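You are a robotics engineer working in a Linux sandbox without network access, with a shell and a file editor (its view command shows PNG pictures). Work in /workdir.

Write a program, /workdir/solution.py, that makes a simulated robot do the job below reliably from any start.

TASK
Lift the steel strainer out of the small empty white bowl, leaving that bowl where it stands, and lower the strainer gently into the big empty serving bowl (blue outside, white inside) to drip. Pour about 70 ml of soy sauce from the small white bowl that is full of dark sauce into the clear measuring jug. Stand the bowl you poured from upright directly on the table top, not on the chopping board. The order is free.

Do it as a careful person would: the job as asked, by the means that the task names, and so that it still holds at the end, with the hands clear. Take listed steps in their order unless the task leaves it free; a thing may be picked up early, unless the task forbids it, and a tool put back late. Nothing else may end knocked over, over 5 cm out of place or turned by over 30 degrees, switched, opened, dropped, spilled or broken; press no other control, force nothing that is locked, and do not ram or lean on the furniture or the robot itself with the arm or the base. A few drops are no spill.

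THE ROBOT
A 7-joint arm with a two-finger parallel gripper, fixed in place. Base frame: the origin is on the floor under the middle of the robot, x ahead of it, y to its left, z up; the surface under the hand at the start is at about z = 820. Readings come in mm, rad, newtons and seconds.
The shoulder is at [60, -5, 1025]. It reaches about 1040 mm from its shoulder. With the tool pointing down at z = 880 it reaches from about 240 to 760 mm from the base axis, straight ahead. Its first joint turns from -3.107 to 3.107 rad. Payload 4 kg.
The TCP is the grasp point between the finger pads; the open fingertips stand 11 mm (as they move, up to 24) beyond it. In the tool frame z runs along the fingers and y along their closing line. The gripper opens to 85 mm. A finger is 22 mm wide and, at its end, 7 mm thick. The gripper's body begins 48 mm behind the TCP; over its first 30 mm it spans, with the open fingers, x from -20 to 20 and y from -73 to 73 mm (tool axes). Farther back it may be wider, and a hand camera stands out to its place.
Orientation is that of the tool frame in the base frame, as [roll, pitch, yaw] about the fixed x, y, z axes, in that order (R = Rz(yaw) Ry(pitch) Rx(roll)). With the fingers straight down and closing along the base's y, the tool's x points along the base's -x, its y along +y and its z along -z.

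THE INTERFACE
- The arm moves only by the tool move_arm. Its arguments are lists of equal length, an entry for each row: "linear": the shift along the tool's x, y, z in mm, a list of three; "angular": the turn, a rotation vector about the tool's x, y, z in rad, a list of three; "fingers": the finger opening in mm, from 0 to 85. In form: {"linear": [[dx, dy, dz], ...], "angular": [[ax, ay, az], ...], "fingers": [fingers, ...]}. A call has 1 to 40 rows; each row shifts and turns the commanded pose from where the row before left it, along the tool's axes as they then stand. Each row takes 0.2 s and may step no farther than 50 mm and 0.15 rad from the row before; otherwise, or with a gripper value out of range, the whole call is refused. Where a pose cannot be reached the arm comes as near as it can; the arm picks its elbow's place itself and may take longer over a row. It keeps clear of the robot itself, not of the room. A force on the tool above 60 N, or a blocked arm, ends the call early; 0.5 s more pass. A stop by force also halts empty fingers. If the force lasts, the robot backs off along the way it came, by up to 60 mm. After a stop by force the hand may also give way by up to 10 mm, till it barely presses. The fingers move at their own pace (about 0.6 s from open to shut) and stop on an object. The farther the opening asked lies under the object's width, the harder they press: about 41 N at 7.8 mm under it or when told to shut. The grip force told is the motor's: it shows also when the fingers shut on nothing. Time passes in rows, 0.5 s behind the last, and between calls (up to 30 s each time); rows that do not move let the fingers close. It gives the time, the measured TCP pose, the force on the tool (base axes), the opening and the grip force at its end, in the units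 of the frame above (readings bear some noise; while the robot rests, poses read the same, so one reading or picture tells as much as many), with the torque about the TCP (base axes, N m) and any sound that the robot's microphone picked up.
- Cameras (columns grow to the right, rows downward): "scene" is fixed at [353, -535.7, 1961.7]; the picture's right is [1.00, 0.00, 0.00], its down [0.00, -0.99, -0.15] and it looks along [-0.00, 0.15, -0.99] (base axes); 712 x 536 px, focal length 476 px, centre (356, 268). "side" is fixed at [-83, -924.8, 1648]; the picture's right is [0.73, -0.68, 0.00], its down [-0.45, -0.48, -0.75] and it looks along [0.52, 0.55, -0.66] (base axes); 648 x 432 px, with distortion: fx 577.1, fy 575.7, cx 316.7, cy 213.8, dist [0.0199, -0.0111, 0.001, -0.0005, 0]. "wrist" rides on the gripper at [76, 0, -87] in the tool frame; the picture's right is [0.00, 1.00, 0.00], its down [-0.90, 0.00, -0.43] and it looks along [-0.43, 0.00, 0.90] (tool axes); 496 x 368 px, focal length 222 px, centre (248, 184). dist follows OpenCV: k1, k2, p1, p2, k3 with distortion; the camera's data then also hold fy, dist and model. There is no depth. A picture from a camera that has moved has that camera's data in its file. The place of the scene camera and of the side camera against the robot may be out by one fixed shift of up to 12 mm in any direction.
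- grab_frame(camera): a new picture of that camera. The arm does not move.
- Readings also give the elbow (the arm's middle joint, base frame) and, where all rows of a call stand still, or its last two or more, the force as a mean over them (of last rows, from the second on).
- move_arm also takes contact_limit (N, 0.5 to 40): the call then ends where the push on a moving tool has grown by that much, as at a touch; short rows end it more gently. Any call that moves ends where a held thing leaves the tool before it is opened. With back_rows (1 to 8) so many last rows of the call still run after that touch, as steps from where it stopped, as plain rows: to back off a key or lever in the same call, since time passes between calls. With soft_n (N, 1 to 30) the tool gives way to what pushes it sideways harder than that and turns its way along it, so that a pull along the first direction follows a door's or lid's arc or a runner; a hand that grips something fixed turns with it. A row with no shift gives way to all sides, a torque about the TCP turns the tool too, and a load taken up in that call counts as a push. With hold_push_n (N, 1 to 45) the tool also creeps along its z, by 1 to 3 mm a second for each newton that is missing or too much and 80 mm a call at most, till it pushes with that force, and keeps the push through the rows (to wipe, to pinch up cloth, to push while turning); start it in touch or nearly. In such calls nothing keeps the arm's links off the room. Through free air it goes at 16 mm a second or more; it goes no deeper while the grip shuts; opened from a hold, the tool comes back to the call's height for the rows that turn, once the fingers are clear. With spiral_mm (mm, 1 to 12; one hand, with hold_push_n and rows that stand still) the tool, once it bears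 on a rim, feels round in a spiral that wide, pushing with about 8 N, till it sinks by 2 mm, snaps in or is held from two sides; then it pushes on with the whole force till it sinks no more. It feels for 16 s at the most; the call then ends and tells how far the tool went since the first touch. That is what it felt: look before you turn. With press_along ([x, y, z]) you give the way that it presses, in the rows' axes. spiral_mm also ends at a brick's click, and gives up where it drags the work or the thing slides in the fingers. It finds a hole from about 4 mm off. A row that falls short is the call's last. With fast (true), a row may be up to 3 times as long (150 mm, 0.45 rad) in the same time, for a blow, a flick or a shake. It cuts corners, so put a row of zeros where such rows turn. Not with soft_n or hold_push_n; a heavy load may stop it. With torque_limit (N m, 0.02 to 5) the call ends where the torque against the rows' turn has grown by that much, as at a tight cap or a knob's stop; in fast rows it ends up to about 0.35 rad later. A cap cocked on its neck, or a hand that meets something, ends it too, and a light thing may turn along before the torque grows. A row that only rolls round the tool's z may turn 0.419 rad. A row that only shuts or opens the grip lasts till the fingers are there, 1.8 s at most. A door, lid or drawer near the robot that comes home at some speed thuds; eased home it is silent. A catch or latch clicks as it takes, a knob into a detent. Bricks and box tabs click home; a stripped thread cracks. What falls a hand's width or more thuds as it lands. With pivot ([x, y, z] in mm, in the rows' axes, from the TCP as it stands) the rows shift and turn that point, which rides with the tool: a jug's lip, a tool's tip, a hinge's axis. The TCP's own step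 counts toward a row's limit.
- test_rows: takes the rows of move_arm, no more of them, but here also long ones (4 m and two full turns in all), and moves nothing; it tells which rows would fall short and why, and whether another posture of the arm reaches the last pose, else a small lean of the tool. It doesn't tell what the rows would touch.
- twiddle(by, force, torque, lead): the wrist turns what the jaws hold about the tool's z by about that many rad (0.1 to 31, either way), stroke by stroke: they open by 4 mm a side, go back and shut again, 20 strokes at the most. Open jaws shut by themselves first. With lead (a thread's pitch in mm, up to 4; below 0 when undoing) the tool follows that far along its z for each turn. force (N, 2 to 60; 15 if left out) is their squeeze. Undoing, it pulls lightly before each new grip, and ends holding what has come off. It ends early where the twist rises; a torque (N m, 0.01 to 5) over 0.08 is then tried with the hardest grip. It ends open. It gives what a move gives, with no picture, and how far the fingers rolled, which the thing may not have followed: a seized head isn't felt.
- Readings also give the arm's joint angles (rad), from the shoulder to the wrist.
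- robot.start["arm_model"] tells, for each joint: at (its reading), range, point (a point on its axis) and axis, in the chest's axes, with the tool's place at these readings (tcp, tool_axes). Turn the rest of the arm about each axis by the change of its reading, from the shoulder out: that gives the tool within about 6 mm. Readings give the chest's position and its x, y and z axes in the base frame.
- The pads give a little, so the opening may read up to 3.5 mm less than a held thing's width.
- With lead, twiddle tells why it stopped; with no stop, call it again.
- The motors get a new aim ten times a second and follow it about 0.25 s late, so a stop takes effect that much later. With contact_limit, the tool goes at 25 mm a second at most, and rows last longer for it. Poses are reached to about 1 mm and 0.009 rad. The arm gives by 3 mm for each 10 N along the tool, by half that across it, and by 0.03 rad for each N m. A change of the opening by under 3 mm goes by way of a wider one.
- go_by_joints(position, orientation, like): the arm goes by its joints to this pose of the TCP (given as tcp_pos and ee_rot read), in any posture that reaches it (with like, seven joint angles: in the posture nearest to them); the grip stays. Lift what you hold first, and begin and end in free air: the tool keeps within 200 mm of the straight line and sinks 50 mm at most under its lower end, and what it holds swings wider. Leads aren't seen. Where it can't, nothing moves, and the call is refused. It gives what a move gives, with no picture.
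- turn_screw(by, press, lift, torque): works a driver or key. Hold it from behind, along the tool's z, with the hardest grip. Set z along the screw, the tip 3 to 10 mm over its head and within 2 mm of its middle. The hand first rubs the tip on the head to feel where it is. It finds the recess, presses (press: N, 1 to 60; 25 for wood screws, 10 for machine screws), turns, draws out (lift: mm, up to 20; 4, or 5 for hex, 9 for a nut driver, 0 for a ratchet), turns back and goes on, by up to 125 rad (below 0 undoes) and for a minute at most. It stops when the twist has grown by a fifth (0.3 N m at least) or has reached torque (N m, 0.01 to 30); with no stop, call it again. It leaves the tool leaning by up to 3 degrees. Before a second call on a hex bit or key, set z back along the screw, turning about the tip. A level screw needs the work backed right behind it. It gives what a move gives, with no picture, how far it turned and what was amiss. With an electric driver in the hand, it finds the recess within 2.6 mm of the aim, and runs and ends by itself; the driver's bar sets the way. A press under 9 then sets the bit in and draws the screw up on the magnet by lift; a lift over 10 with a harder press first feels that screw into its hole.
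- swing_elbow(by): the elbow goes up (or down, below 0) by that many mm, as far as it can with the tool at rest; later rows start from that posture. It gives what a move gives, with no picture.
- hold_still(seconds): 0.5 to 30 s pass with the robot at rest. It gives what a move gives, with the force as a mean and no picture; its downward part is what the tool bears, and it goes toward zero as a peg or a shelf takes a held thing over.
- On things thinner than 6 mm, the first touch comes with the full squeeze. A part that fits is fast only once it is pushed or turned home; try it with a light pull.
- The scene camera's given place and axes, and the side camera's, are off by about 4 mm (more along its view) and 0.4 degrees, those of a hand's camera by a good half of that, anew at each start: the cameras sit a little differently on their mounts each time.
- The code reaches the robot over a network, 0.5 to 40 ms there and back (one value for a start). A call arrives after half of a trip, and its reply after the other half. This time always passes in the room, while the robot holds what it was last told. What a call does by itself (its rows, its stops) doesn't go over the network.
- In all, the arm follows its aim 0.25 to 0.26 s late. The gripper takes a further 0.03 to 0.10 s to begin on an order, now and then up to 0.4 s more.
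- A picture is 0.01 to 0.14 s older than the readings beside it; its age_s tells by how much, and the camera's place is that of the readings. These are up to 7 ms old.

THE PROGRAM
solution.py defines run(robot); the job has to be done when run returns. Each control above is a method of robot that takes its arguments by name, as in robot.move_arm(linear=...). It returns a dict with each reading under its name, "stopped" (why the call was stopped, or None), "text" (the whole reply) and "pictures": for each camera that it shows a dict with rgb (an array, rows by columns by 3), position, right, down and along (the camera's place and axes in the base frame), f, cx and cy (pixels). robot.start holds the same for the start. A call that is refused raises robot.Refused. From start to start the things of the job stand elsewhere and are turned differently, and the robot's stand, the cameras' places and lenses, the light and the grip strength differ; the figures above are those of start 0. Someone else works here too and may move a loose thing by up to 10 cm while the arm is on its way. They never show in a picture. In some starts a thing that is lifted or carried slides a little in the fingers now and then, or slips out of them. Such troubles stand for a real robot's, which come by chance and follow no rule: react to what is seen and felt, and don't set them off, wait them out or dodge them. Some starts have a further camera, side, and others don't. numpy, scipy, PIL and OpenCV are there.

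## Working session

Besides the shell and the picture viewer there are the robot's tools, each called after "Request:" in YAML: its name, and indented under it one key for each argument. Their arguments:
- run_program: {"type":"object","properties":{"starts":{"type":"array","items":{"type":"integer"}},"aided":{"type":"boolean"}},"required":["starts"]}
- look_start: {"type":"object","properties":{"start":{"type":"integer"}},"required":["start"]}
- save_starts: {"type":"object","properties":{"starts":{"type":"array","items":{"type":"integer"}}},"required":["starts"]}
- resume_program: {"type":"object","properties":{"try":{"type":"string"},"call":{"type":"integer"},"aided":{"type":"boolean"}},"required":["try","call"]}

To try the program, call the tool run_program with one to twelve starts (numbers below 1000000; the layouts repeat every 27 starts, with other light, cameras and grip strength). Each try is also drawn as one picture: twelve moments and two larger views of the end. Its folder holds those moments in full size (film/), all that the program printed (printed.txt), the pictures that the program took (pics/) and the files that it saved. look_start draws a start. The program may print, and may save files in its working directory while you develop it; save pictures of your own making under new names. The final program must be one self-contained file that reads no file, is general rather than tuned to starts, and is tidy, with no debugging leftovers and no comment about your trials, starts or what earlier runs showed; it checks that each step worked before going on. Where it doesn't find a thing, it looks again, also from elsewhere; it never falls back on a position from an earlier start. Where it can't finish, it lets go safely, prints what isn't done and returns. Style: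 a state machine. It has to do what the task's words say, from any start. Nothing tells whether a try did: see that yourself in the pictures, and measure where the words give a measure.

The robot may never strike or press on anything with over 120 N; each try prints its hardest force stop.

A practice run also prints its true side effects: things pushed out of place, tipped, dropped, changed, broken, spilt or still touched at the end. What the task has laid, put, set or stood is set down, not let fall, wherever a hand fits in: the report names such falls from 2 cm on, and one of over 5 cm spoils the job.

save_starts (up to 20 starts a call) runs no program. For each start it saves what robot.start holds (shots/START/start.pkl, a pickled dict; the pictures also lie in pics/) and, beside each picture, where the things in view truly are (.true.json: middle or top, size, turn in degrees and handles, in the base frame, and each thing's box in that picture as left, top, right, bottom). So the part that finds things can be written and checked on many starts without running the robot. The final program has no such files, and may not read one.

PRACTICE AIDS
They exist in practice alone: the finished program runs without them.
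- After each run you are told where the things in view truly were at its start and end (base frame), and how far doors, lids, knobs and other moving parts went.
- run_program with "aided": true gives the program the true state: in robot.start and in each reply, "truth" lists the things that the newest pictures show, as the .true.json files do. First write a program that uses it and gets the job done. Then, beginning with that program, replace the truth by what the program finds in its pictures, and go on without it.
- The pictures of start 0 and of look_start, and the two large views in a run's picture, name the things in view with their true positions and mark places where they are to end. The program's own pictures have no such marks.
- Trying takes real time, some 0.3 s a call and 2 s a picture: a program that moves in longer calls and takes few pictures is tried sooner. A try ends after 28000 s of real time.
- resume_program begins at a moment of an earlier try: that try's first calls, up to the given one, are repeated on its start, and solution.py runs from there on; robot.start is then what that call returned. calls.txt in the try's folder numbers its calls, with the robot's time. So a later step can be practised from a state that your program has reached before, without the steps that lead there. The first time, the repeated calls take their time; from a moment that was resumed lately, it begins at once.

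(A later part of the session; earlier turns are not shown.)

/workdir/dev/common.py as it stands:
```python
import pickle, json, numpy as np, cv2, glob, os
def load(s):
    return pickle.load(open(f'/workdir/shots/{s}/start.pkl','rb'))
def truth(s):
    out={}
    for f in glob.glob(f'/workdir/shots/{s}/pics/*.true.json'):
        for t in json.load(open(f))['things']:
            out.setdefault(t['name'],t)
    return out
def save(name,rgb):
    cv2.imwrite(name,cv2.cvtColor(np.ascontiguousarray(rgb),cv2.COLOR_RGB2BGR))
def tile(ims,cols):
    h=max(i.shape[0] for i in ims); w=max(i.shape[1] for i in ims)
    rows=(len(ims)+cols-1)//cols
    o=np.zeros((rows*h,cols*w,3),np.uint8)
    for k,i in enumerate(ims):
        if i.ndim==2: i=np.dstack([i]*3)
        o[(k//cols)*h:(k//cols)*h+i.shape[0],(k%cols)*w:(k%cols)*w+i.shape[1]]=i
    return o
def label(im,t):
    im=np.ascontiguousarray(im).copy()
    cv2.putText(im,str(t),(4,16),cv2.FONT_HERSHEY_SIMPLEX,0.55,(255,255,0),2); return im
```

View /workdir/dev/sc0.png

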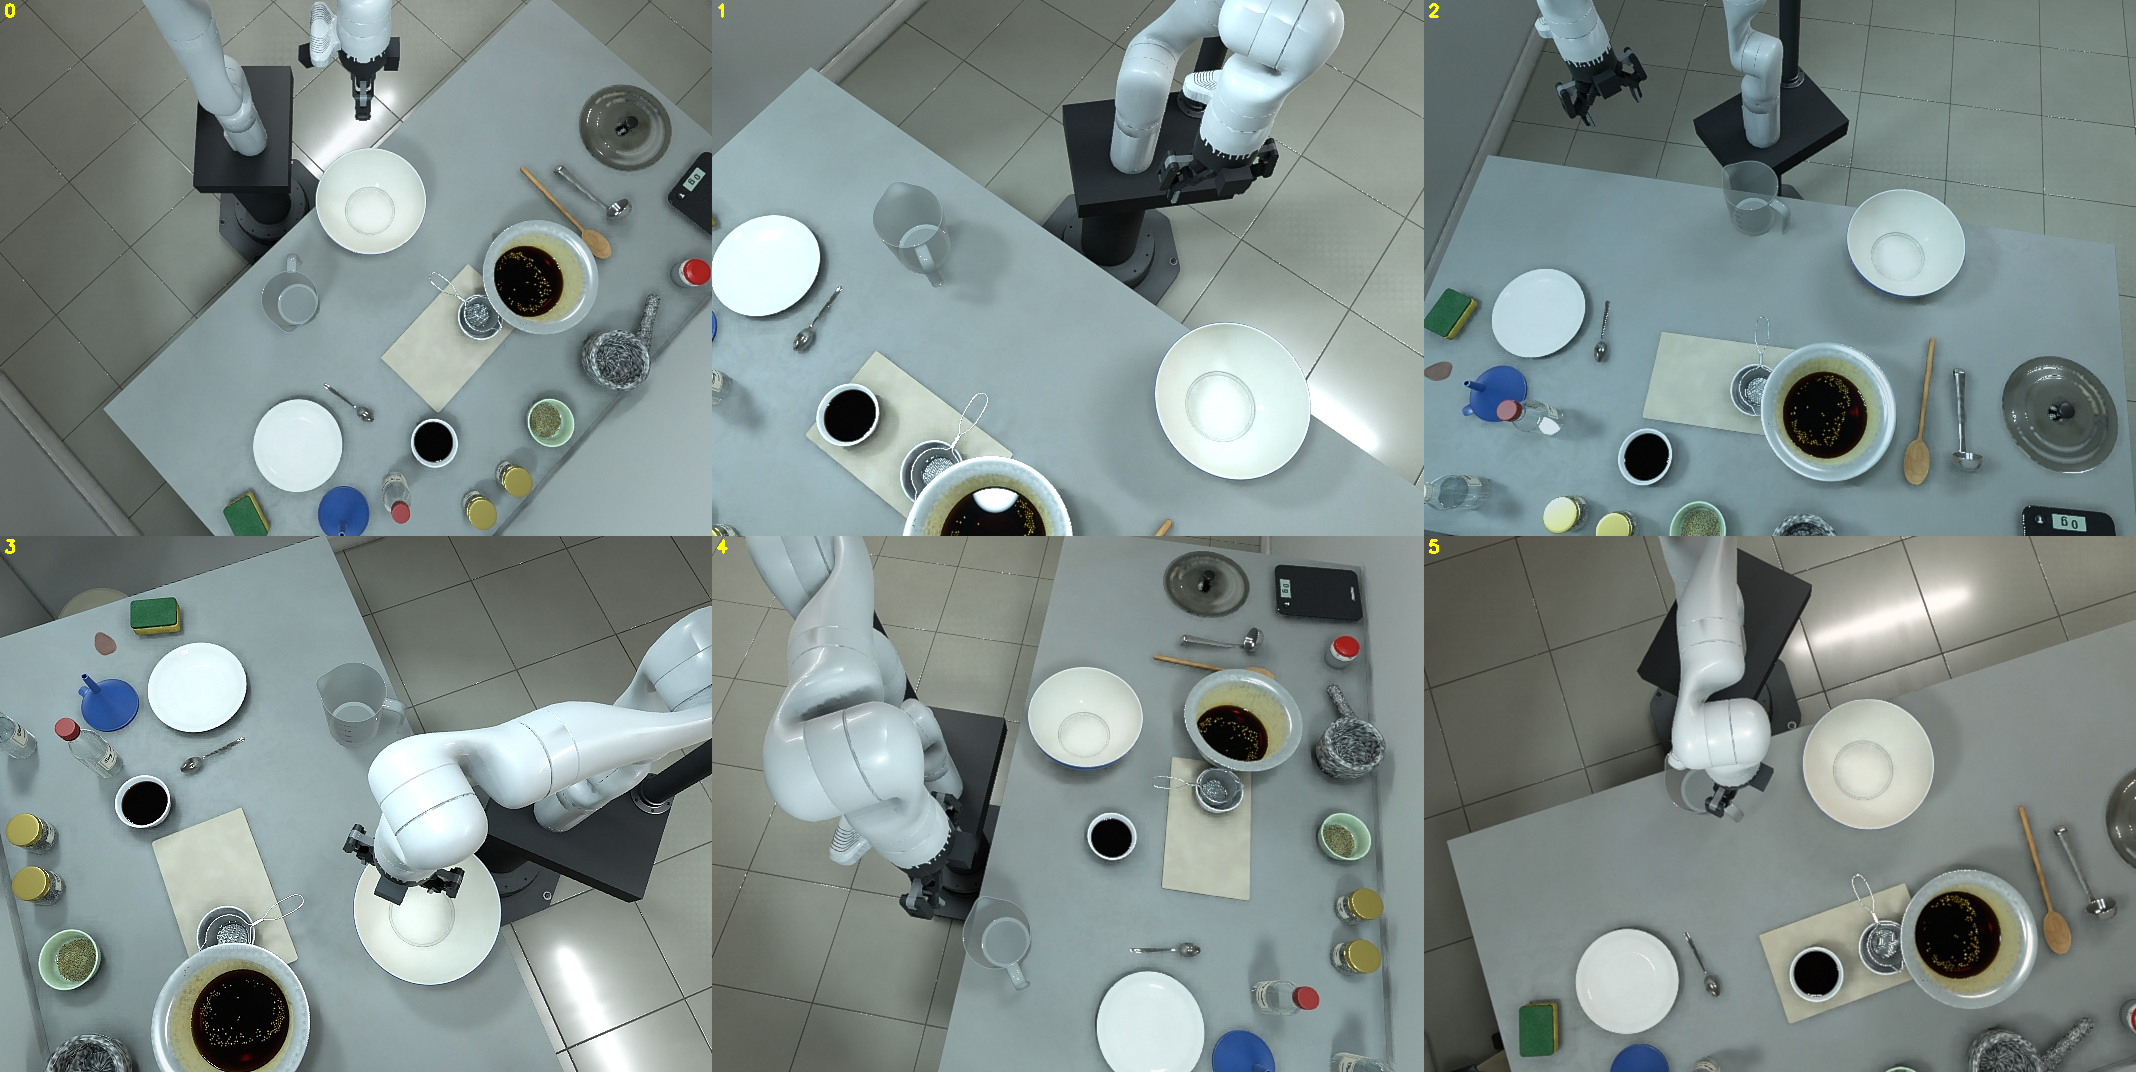

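View /workdir/dev/sc1.png

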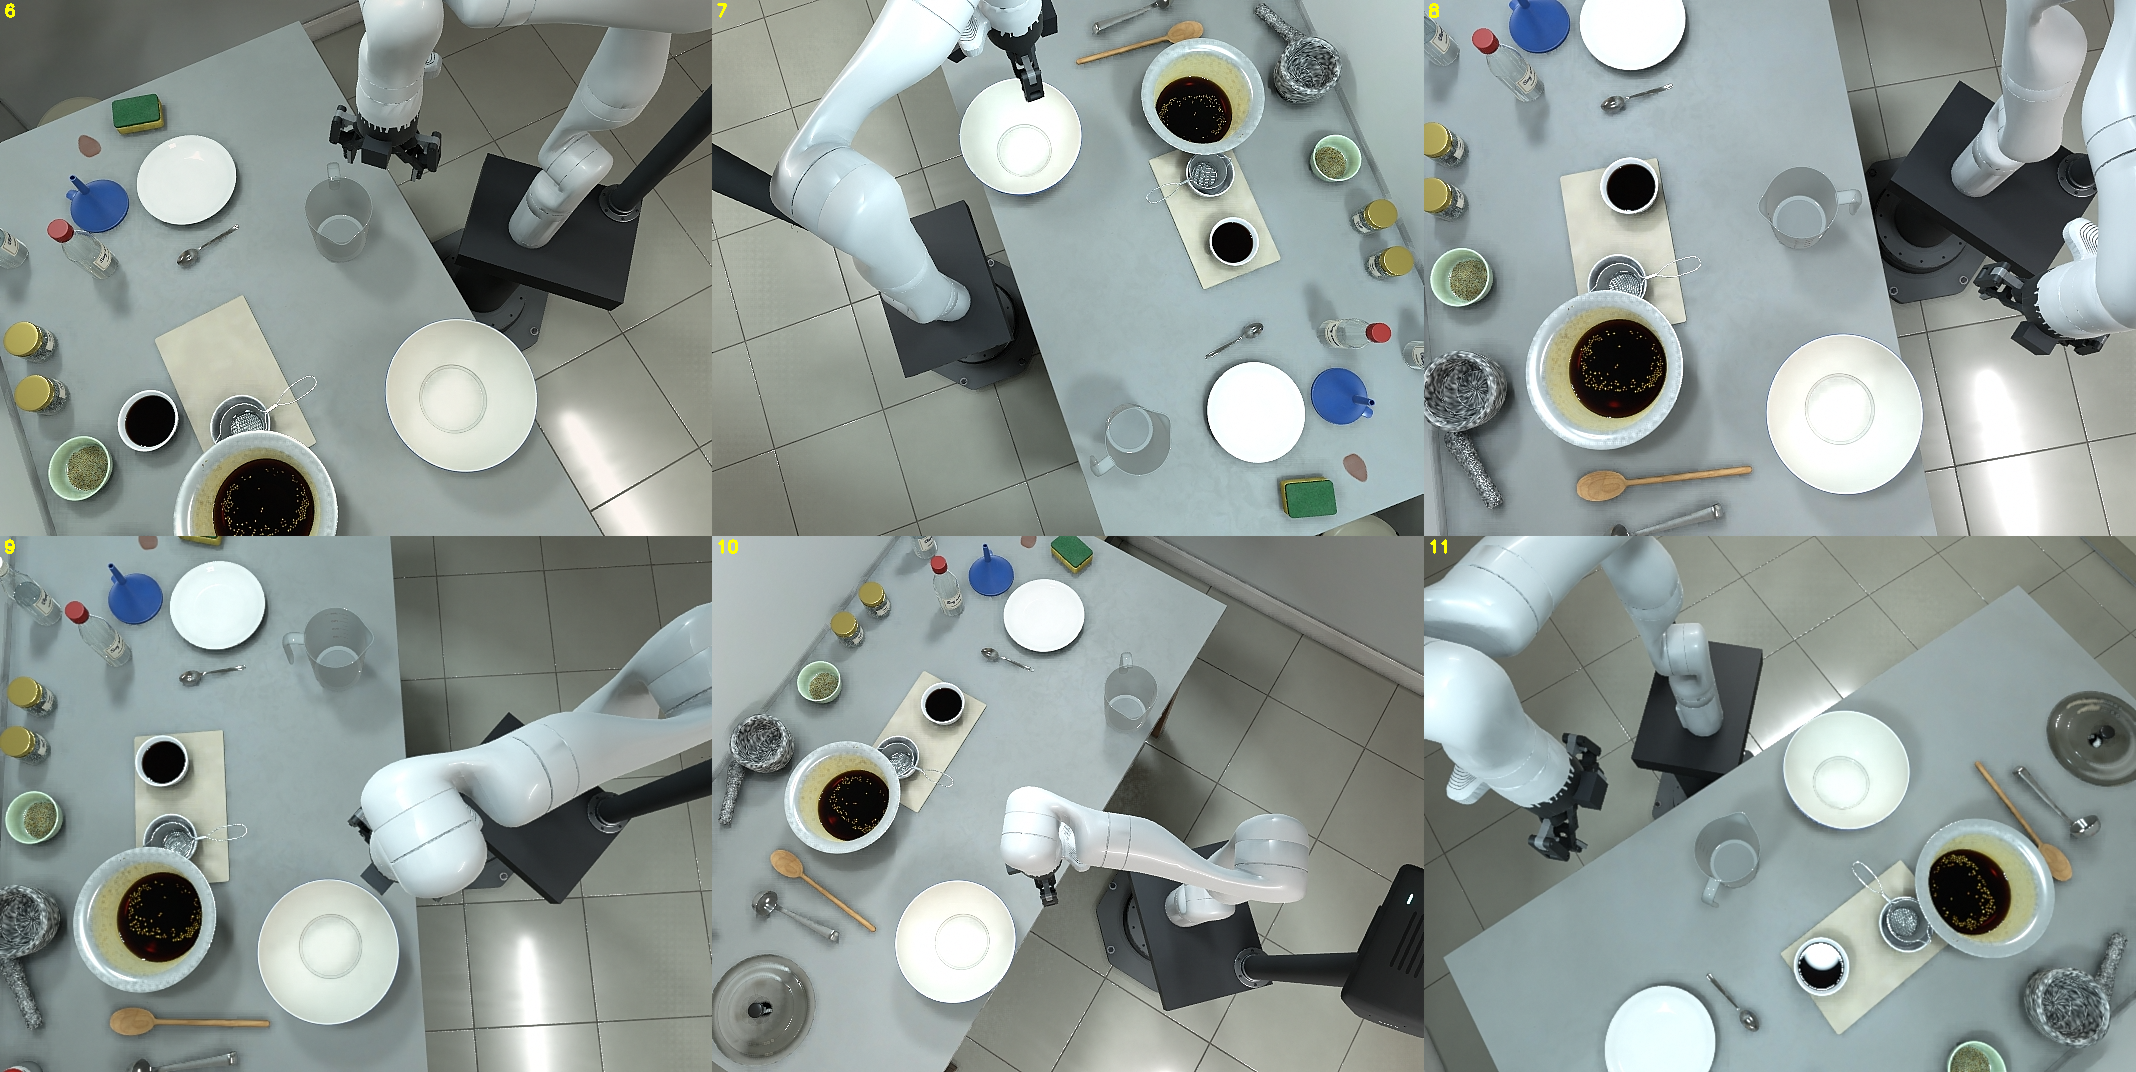

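View /workdir/dev/sc2.png

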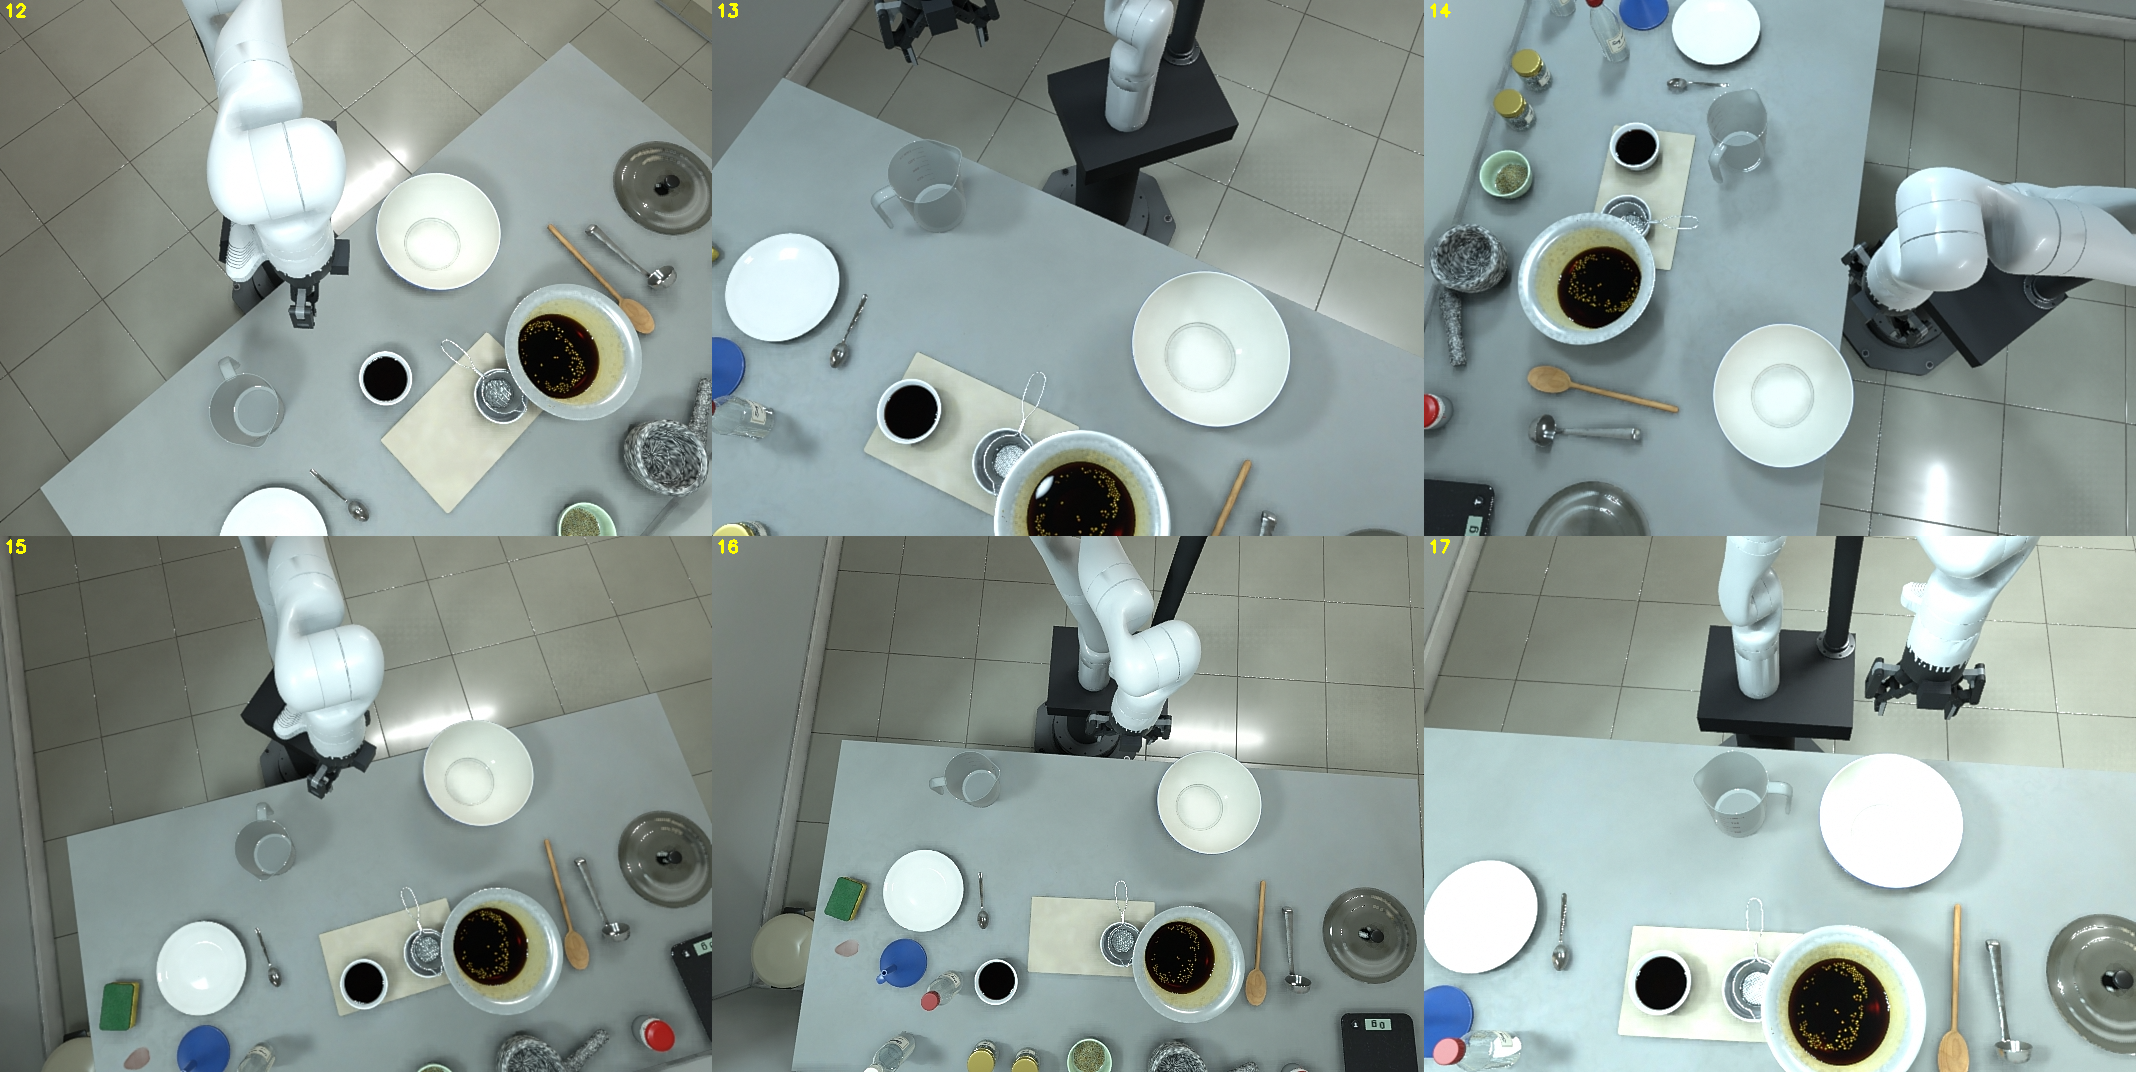

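View /workdir/dev/sc3.png

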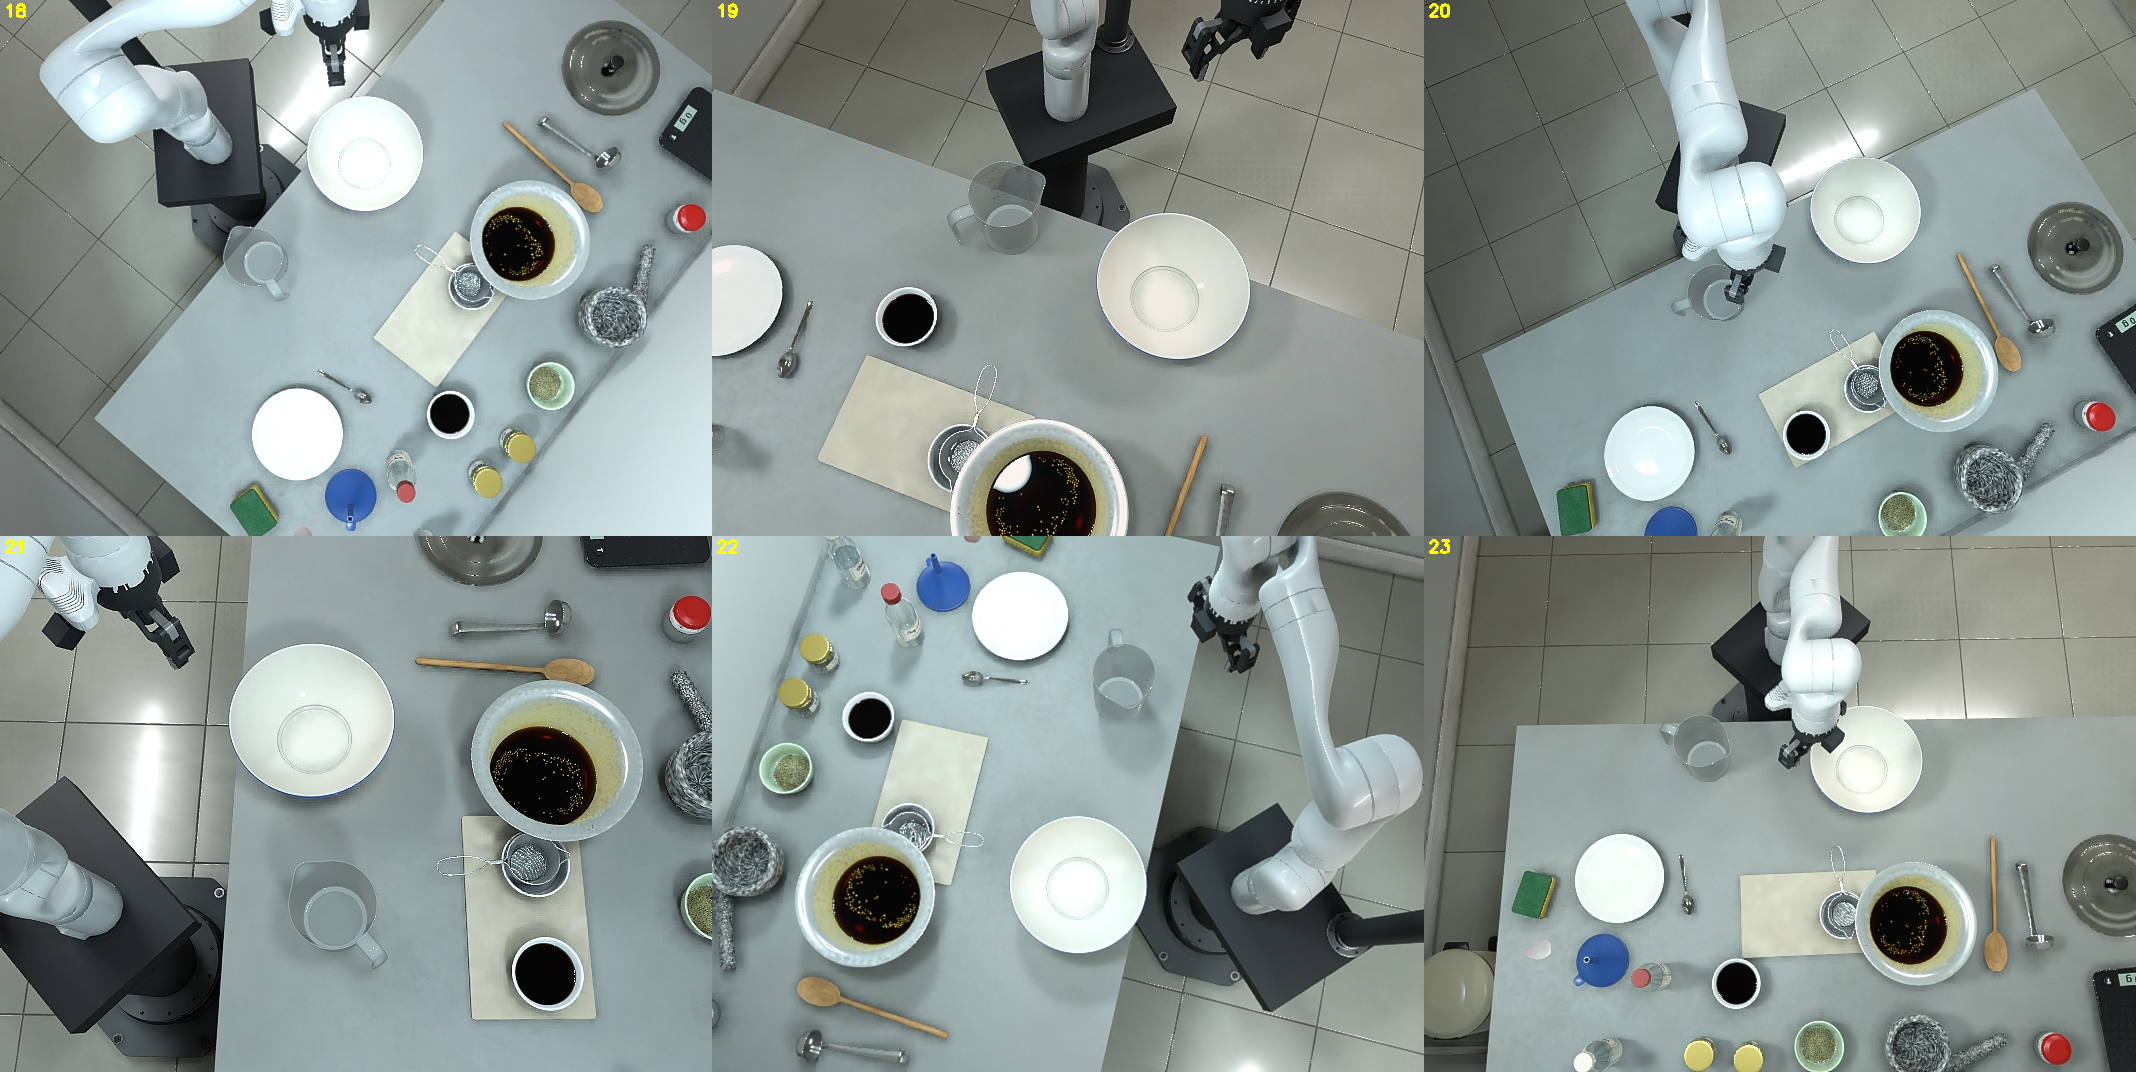

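```bash
cd /workdir/dev; python3 -c "
from common import *
ims=[label(load(s)['pictures']['side']['rgb'],s) for s in [1,2,4,6,16,17]]
save('sd.png',tile(ims,3))
"
```

```text
(no output)
```

View /workdir/dev/sd.png

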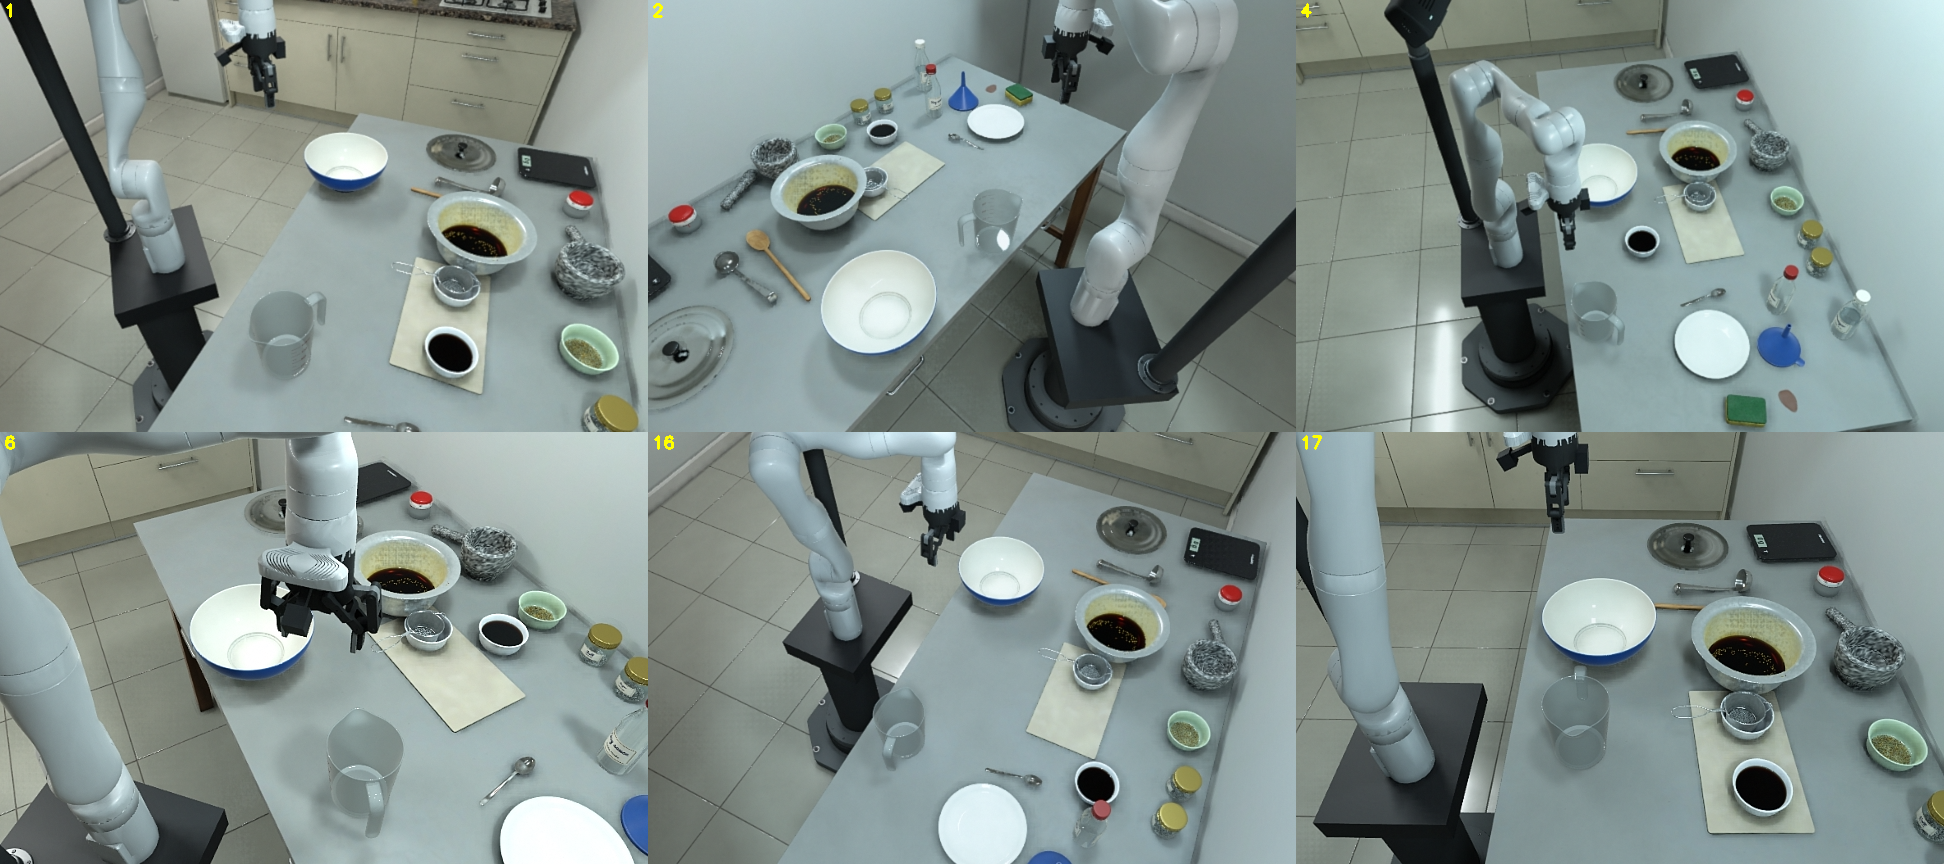

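```bash
cd /workdir; cat > dev/base0.py <<'E'
import numpy as np, cv2, pickle, time
from scipy.spatial.transform import Rotation as Rot
def pose_of(r):
    return np.array(r['tcp_pos'],float), Rot.from_euler('xyz',r['ee_rot']).as_matrix()
def frame(z,y):
    z=np.array(z,float); z/=np.linalg.norm(z); y=np.array(y,float); y=y-z*(y@z); y/=np.linalg.norm(y)
    return np.column_stack([np.cross(y,z),y,z])
def down(yaw):
    # tool x along direction yaw
    x=np.array([np.cos(yaw),np.sin(yaw),0]); z=np.array([0,0,-1.])
    return np.column_stack([x,np.cross(z,x),z])
CAM=np.array([76.,0,-87]); 
class Arm:
    def __init__(s,robot):
        s.robot=robot; s.r=robot.start; s.p,s.R=pose_of(s.r); s.f=85.0; s.n=0; s.log=[]
        if s.r['width']<80: s.f=0.0
    def rows(s,poses,f=None,**kw):
        if f is not None: s.f=f
        for k in range(0,len(poses),40):
            lin=[];ang=[]
            for p,R in poses[k:k+40]:
                lin.append((s.R.T@(p-s.p)).tolist()); ang.append(Rot.from_matrix(s.R.T@R).as_rotvec().tolist()); s.p,s.R=p,R
            s.r=s.robot.move_arm(linear=lin,angular=ang,fingers=[float(s.f)]*len(lin),**kw)
            p,R=pose_of(s.r)
            print('mv',s.r['t'],np.round(p,1),'err',np.round(p-s.p,1),np.round(Rot.from_matrix(R@s.R.T).as_rotvec(),3),'F',s.r['force'],s.r['moment'],'w',s.r['width'],s.r['grip_force'],s.r['stopped'],list(s.r.get('pictures',{})),s.r['joint angles'])
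            if s.r['stopped']:
                print(s.r['text']); s.p,s.R=p,R; break
        return s.r
    def go(s,p,R=None,v=30.,w=0.1,f=None,smooth=True,**kw):
        p=np.array(p,float); R=s.R if R is None else R
        rv=Rot.from_matrix(s.R.T@R).as_rotvec()
        k=1.57 if smooth else 1
        n=int(max(1,np.ceil(k*np.linalg.norm(p-s.p)/v),np.ceil(k*np.linalg.norm(rv)/w)))
        u=np.arange(1,n+1)/n
        if smooth: u=(1-np.cos(np.pi*u))/2
        return s.rows([(s.p+(p-s.p)*t,s.R@Rot.from_rotvec(rv*t).as_matrix()) for t in u],f=f,**kw)
    def grip(s,f,n=1):
        return s.rows([(s.p,s.R)]*n,f=f)
    def snap(s,name,cams=('wrist',)):
        for c in cams:
            r=s.robot.grab_frame(camera=c)
            pickle.dump(r,open(f'{name}_{c}.pkl','wb'))
        return r
    def look(s,target,dist,az,elev=90.,**kw):
        # camera looks at target; tool x (camera side) points toward azimuth az
        az=np.radians(az)
        R0=down(az); pitch=np.radians(90-elev)-0.444
        R=R0@Rot.from_rotvec([0,-pitch,0]).as_matrix()
        al=R@np.array([-0.43,0,0.903])
        return s.go(np.array(target)-al*dist-R@CAM,R,v=45,w=0.14,**kw)
def things(r):
    return {t['name']:t for t in r['truth']} if isinstance(r['truth'],list) else r['truth']
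E
cat dev/base0.py - > solution.py <<'E'
def run(robot):
    a=Arm(robot)
    print(robot.start.keys()); print(robot.start['truth'])
    T=things(robot.start)
    for s in [0.5,0.5,2,2,2,5,5,5,10,10]:
        r=robot.hold_still(seconds=s); print(s,r['t'],r['force'],r['moment'])
    print(r['text']); print(r.keys())
    c=np.array(T['small bowl']['centre'],float)
    r=a.look(c,260,150,70); print(r['text']); print(r.keys())
    a.look(c,190,150,75); a.snap('bowl_a')
    a.look(c+[0,0,0],240,150,40); a.snap('bowl_b')
    c=np.array(T['steel strainer']['centre'],float)
    a.look(c,260,150,65);
    a.look(c,210,150,75); a.snap('str_a')
    a.look(c,260,200,50); a.snap('str_b')
    c=np.array(T['serving bowl']['centre'],float)
    a.look(c,350,170,75); a.snap('srv_a')
    c=np.array(T['measuring jug']['centre'],float)
    a.look(c,330,130,75); a.snap('jug_a')
    for s in [2,2,5,5]:
        r=robot.hold_still(seconds=s); print(s,r['t'],r['force'],r['moment'])
E
```

```text
(no output)
```

Request:
run_program:
  starts: [8]
  aided: true

```text
start 8: the program ran to its end; ended at 82 s after 28 calls; force stops 0; side effects: none; picture: runs/003_start8/film.png
truly, at the start (base frame, mm): steel strainer middle [595.0, -376.0, 851.0], turned 142.0 degrees; serving bowl middle [585.0, 26.0, 870.0], turned -52.0 degrees; small bowl middle [478.0, -499.0, 845.0], turned -172.0 degrees; measuring jug middle [341.0, -209.0, 892.0], turned 133.0 degrees; work table top [587.0, -375.0, 820.0], turned -135.0 degrees
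truly, at the end (base frame, mm): steel strainer middle [595.0, -376.0, 851.0], turned 142.0 degrees; serving bowl middle [585.0, 26.0, 870.0], turned -52.0 degrees; small bowl middle [478.0, -499.0, 845.0], turned -172.0 degrees; measuring jug middle [341.0, -209.0, 892.0], turned 133.0 degrees; work table top [587.0, -375.0, 820.0], turned -135.0 degrees; chopping board middle [575.0, -455.0, 822.0], turned 47.0 degrees; small bowl middle [630.0, -411.0, 845.0], turned 47.0 degrees; teaspoon middle [329.0, -605.0, 827.0], turned -35.0 degrees; aluminium pot middle [747.0, -326.0, 876.0], turned 47.0 degrees
ctures'])
mv 51.8 [ 454.3 -461.1 1003.7] err [-5.  27.1  8.2] [-0.004 -0.004  0.024] F [-0.4, -0.4, -0.4] [0.0, 0.02, -0.03] w 85.4 0.1 None [] [1.955, -1.19, 1.407, 0.705, 1.429, 2.049, 3.063]
t: 51.8
tcp_pos: [454.3, -461.1, 1003.7]
ee_rot: [-3.14, -0.089, 2.642]
force: [-0.4, -0.4, -0.4]
moment: [0.0, 0.02, -0.03]
width: 85.4
grip_force: 0.1
joint angles: [1.955, -1.19, 1.407, 0.705, 1.429, 2.049, 3.063]
elbow: [211.8, -356.6, 1188.4]
out of reach, approached as far as the arm can: row 20 (row 20: joint 6, 7 at its end (1 is at the shoulder); short by 16.0 mm and 0.017 rad)
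joints allow a turn about the tool's z of: [6.283, 0.0]
chest position: [0.0, 0.0, 1024.8]
chest axes: [[1.0, 0.0, 0.0], [0.0, 1.0, 0.0], [0.0, 0.0, 1.0]]
dict_keys(['stopped', 'text', 't', 'tcp_pos', 'ee_rot', 'force', 'moment', 'width', 'grip_force', 'joint angles', 'elbow', 'out of reach, approached as far as the arm can', "joints allow a turn about the tool's z of", 'chest position', 'chest axes', 'truth', 'pictures'])
mv 52.8 [ 460.2 -462.5  986.3] err [-26.2  41.4  57.1] [-0.041 -0.065  0.017] F [0.2, -0.3, 0.0] [0.01, 0.0, -0.01] w 85.4 0.1 None [] [1.976, -1.225, 1.396, 0.689, 1.468, 2.051, 3.06]
mv 54.7 [ 382.4 -419.7 1002.2] err [-27.5  40.   50.5] [-0.041 -0.062  0.016] F [0.2, 0.5, -0.6] [0.01, -0.02, -0.03] w 85.4 0.1 None [] [1.281, -1.223, 1.138, 1.813, 1.393, 1.459, 2.562]
mv 56.7 [ 531.9 -313.  1056.1] err [-33.1  45.7  57. ] [-0.038 -0.068  0.019] F [-0.2, 0.5, -0.8] [-0.02, 0.02, 0.01] w 85.4 0.2 None [] [2.009, -1.028, 1.431, 1.058, 1.176, 1.876, 2.606]
mv 57.8 [ 568.8 -333.2 1014.8] err [-30.1  45.1  60.3] [-0.042 -0.064  0.02 ] F [-0.6, 0.4, -0.7] [-0.02, 0.02, -0.03] w 85.4 0.1 None [] [2.269, -1.131, 1.593, 0.595, 1.271, 2.023, 2.861]
mv 59.9 [ 526.9 -346.2 1028.2] err [-0.6 54.4 43.2] [-0.007  0.124 -0.378] F [-0.2, 0.4, -0.2] [0.01, -0.01, 0.02] w 85.4 0.1 None [] [1.991, -1.279, 1.031, 1.108, 1.522, 2.044, 3.056]
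mv 63.1 [ 636.9 -125.3 1087.7] err [  83.2 -156.8  -21.1] [-0.01  -0.07  -0.142] F [-0.6, 0.6, 0.2] [0.01, 0.01, 0.01] w 85.4 0.0 None [] [2.766, -0.935, 2.374, 0.346, 0.613, 2.049, 2.932]
mv 66.0 [ 376.7 -311.5 1075.5] err [  52.8 -122.9  -35.9] [-0.014 -0.071 -0.15 ] F [-0.7, 0.5, 0.1] [-0.01, -0.02, 0.01] w 85.4 0.1 None [] [1.81, -0.485, 2.365, 1.276, 0.236, 1.607, 2.721]
2 68.5 [0.0, -0.7, -0.6] [-0.01, -0.01, 0.03]
2 71.0 [0.2, -0.8, -0.5] [0.03, 0.0, 0.01]
5 76.5 [-0.5, -0.4, -0.5] [0.02, 0.02, 0.02]
5 82.0 [0.2, -0.2, 0.4] [0.0, 0.01, 0.0]
```

```bash
cd /workdir; ls runs/003_start8 runs/003_start8/*/; head -c 5000 runs/003_start8/printed.txt; cat runs/003_start8/calls.txt | cut -c1-200
```

```text
runs/003_start8:
bowl_a_wrist.pkl
bowl_b_wrist.pkl
calls.txt
film
film.png
jug_a_wrist.pkl
pics
printed.txt
solution.py
srv_a_wrist.pkl
str_a_wrist.pkl
str_b_wrist.pkl

runs/003_start8/film/:
00_0s.png
01_7s.png
02_15s.png
03_26s.png
04_37s.png
05_47s.png
06_53s.png
07_58s.png
08_63s.png
09_77s.png
10_82s.png
11_82s.png

runs/003_start8/pics/:
000_scene.json
000_scene.png
000_side.json
000_side.png
000_wrist.json
000_wrist.png
020_wrist.json
020_wrist.png
022_wrist.json
022_wrist.png
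026_wrist.json
026_wrist.png
028_wrist.json
028_wrist.png
031_wrist.json
031_wrist.png
033_wrist.json
033_wrist.png
dict_keys(['stopped', 'text', 't', 'tcp_pos', 'ee_rot', 'force', 'moment', 'width', 'grip_force', 'joint angles', 'elbow', 'chest position', 'chest axes', 'truth', 'pictures', 'arm_model'])
[{'name': 'steel strainer', 'centre': [595.0, -376.0, 851.0], 'size': [203.0, 81.0, 46.0], 'yaw': 142.0, 'tilt': 0, 'foot_top_z': [828.0, 874.0]}, {'name': 'serving bowl', 'centre': [585.0, 26.0, 870.0], 'size': [250.0, 246.0, 100.0], 'yaw': -52.0, 'tilt': 0, 'foot_top_z': [820.0, 920.0]}, {'name': 'small bowl', 'centre': [478.0, -499.0, 845.0], 'size': [102.0, 102.0, 42.0], 'yaw': -172.0, 'tilt': 0, 'foot_top_z': [824.0, 866.0]}, {'name': 'measuring jug', 'centre': [341.0, -209.0, 892.0], 'size': [173.0, 120.0, 145.0], 'yaw': 133.0, 'tilt': 0, 'foot_top_z': [820.0, 965.0], 'handles': [[286.0, -151.0, 900.0]]}, {'name': 'work table', 'top': [587.0, -375.0, 820.0], 'size': [1480.0, 780.0], 'yaw': -135.0}]
0.5 1.1 [-0.3, -0.7, 0.6] [-0.01, 0.0, 0.0]
0.5 2.0 [-0.4, -0.4, -0.6] [-0.02, -0.04, -0.01]
2 4.5 [-0.8, -0.1, -1.2] [0.01, -0.01, 0.03]
2 7.0 [0.0, 0.3, 0.7] [0.03, 0.01, 0.01]
2 9.6 [0.2, 0.1, -0.1] [0.0, 0.0, -0.02]
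5 15.1 [-0.2, 0.1, -0.3] [-0.02, 0.0, -0.03]
5 20.6 [0.6, 0.3, 0.1] [0.0, -0.01, 0.02]
5 26.1 [0.4, -0.3, -1.1] [0.03, -0.02, 0.03]
10 36.6 [0.3, 0.0, 0.1] [0.0, -0.04, 0.03]
10 47.1 [0.2, 0.4, -0.3] [0.01, 0.0, 0.03]
t: 47.1
tcp_pos: [361.7, 103.6, 1176.0]
ee_rot: [-3.141, 0.0, 3.142]
force: [0.2, 0.4, -0.3]
mean force: [0.04, -0.05, -0.04]
moment: [0.01, 0.0, 0.03]
width: 85.4
grip_force: 0.2
joint angles: [2.084, -0.3, 1.351, 1.454, 0.297, 1.747, 2.452]
elbow: [125.4, -97.9, 1431.4]
chest position: [0.0, 0.0, 1024.8]
chest axes: [[1.0, 0.0, 0.0], [0.0, 1.0, 0.0], [0.0, 0.0, 1.0]]
dict_keys(['stopped', 'text', 't', 'tcp_pos', 'ee_rot', 'force', 'mean force', 'moment', 'width', 'grip_force', 'joint angles', 'elbow', 'chest position', 'chest axes', 'truth', 'pictures'])
mv 51.8 [ 454.3 -461.1 1003.7] err [-5.  27.1  8.2] [-0.004 -0.004  0.024] F [-0.4, -0.4, -0.4] [0.0, 0.02, -0.03] w 85.4 0.1 None [] [1.955, -1.19, 1.407, 0.705, 1.429, 2.049, 3.063]
t: 51.8
tcp_pos: [454.3, -461.1, 1003.7]
ee_rot: [-3.14, -0.089, 2.642]
force: [-0.4, -0.4, -0.4]
moment: [0.0, 0.02, -0.03]
width: 85.4
grip_force: 0.1
joint angles: [1.955, -1.19, 1.407, 0.705, 1.429, 2.049, 3.063]
elbow: [211.8, -356.6, 1188.4]
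out of reach, approached as far as the arm can: row 20 (row 20: joint 6, 7 at its end (1 is at the shoulder); short by 16.0 mm and 0.017 rad)
joints allow a turn about the tool's z of: [6.283, 0.0]
chest position: [0.0, 0.0, 1024.8]
chest axes: [[1.0, 0.0, 0.0], [0.0, 1.0, 0.0], [0.0, 0.0, 1.0]]
dict_keys(['stopped', 'text', 't', 'tcp_pos', 'ee_rot', 'force', 'moment', 'width', 'grip_force', 'joint angles', 'elbow', 'out of reach, approached as far as the arm can', "joints allow a turn about the tool's z of", 'chest position', 'chest axes', 'truth', 'pictures'])
mv 52.8 [ 460.2 -462.5  986.3] err [-26.2  41.4  57.1] [-0.041 -0.065  0.017] F [0.2, -0.3, 0.0] [0.01, 0.0, -0.01] w 85.4 0.1 None [] [1.976, -1.225, 1.396, 0.689, 1.468, 2.051, 3.06]
mv 54.7 [ 382.4 -419.7 1002.2] err [-27.5  40.   50.5] [-0.041 -0.062  0.016] F [0.2, 0.5, -0.6] [0.01, -0.02, -0.03] w 85.4 0.1 None [] [1.281, -1.223, 1.138, 1.813, 1.393, 1.459, 2.562]
mv 56.7 [ 531.9 -313.  1056.1] err [-33.1  45.7  57. ] [-0.038 -0.068  0.019] F [-0.2, 0.5, -0.8] [-0.02, 0.02, 0.01] w 85.4 0.2 None [] [2.009, -1.028, 1.431, 1.058, 1.176, 1.876, 2.606]
mv 57.8 [ 568.8 -333.2 1014.8] err [-30.1  45.1  60.3] [-0.042 -0.064  0.02 ] F [-0.6, 0.4, -0.7] [-0.02, 0.02, -0.03] w 85.4 0.1 None [] [2.269, -1.131, 1.593, 0.595, 1.271, 2.023, 2.861]
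mv 59.9 [ 526.9 -346.2 1028.2] err [-0.6 54.4 43.2] [-0.007  0.124 -0.378] F [-0.2, 0.4, -0.2] [0.01, -0.01, 0.02] w 85.4 0.1 None [] [1.991, -1.279, 1.031, 1.108, 1.522, 2.044, 3.056]
mv 63.1 [ 636.9 -125.3 1087.7] err [  83.2 -156.8  -21.1] [-0.01  -0.07  -0.142] F [-0.6, 0.6, 0.2] [0.01, 0.01, 0.01] w 85.4 0.0 None [] [2.766, -0.935, 2.374, 0.346, 0.613, 2.049, 2.932]
mv 66.0 [ 376.7 -311.5 1075.5] err [  52.8 -122.9  -35.9] [-0.014 -0.071 -0.15 ] F [-0.7, 0.5, 0.1] [-0.01, -0.02, 0.01] w 85.4 0.1 None [] [1.81, -0.485, 2.365, 1.276, 0.236, 1.607, 2.721]
2 68.5 [0.0, -0.7, -0.6] [-0.01, -0.01, 0.03]
2 71.0 [0.2, -0.8, -0.5] [0.03, 0.0, 0.01]
5 76.5 [-0.5, -0.4, -0.5] [0.02, 0.02, 0.02]
5 82.0 [0.2, -0.2, 0.4] [0.0, 0.01, 0.0]
1 1.1 s hold_still
2 2.0 s hold_still
3 4.5 s hold_still
4 7.0 s hold_still
5 9.6 s hold_still
6 15.1 s hold_still
7 20.6 s hold_still
8 26.1 s hold_still
9 36.6 s hold_still
10 47.1 s hold_still
11 51.8 s move_arm
12 52.8 s move_arm
13 52.8 s grab_frame
14 54.7 s move_arm
15 54.7 s grab_frame
16 56.7 s move_arm
17 57.8 s move_arm
18 57.8 s grab_frame
19 59.9 s move_arm
20 59.9 s grab_frame
21 63.1 s move_arm
22 63.1 s grab_frame
23 66.0 s move_arm
24 66.0 s grab_frame
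25 68.5 s hold_still
26 71.0 s hold_still
27 76.5 s hold_still
28 82.0 s hold_still
```

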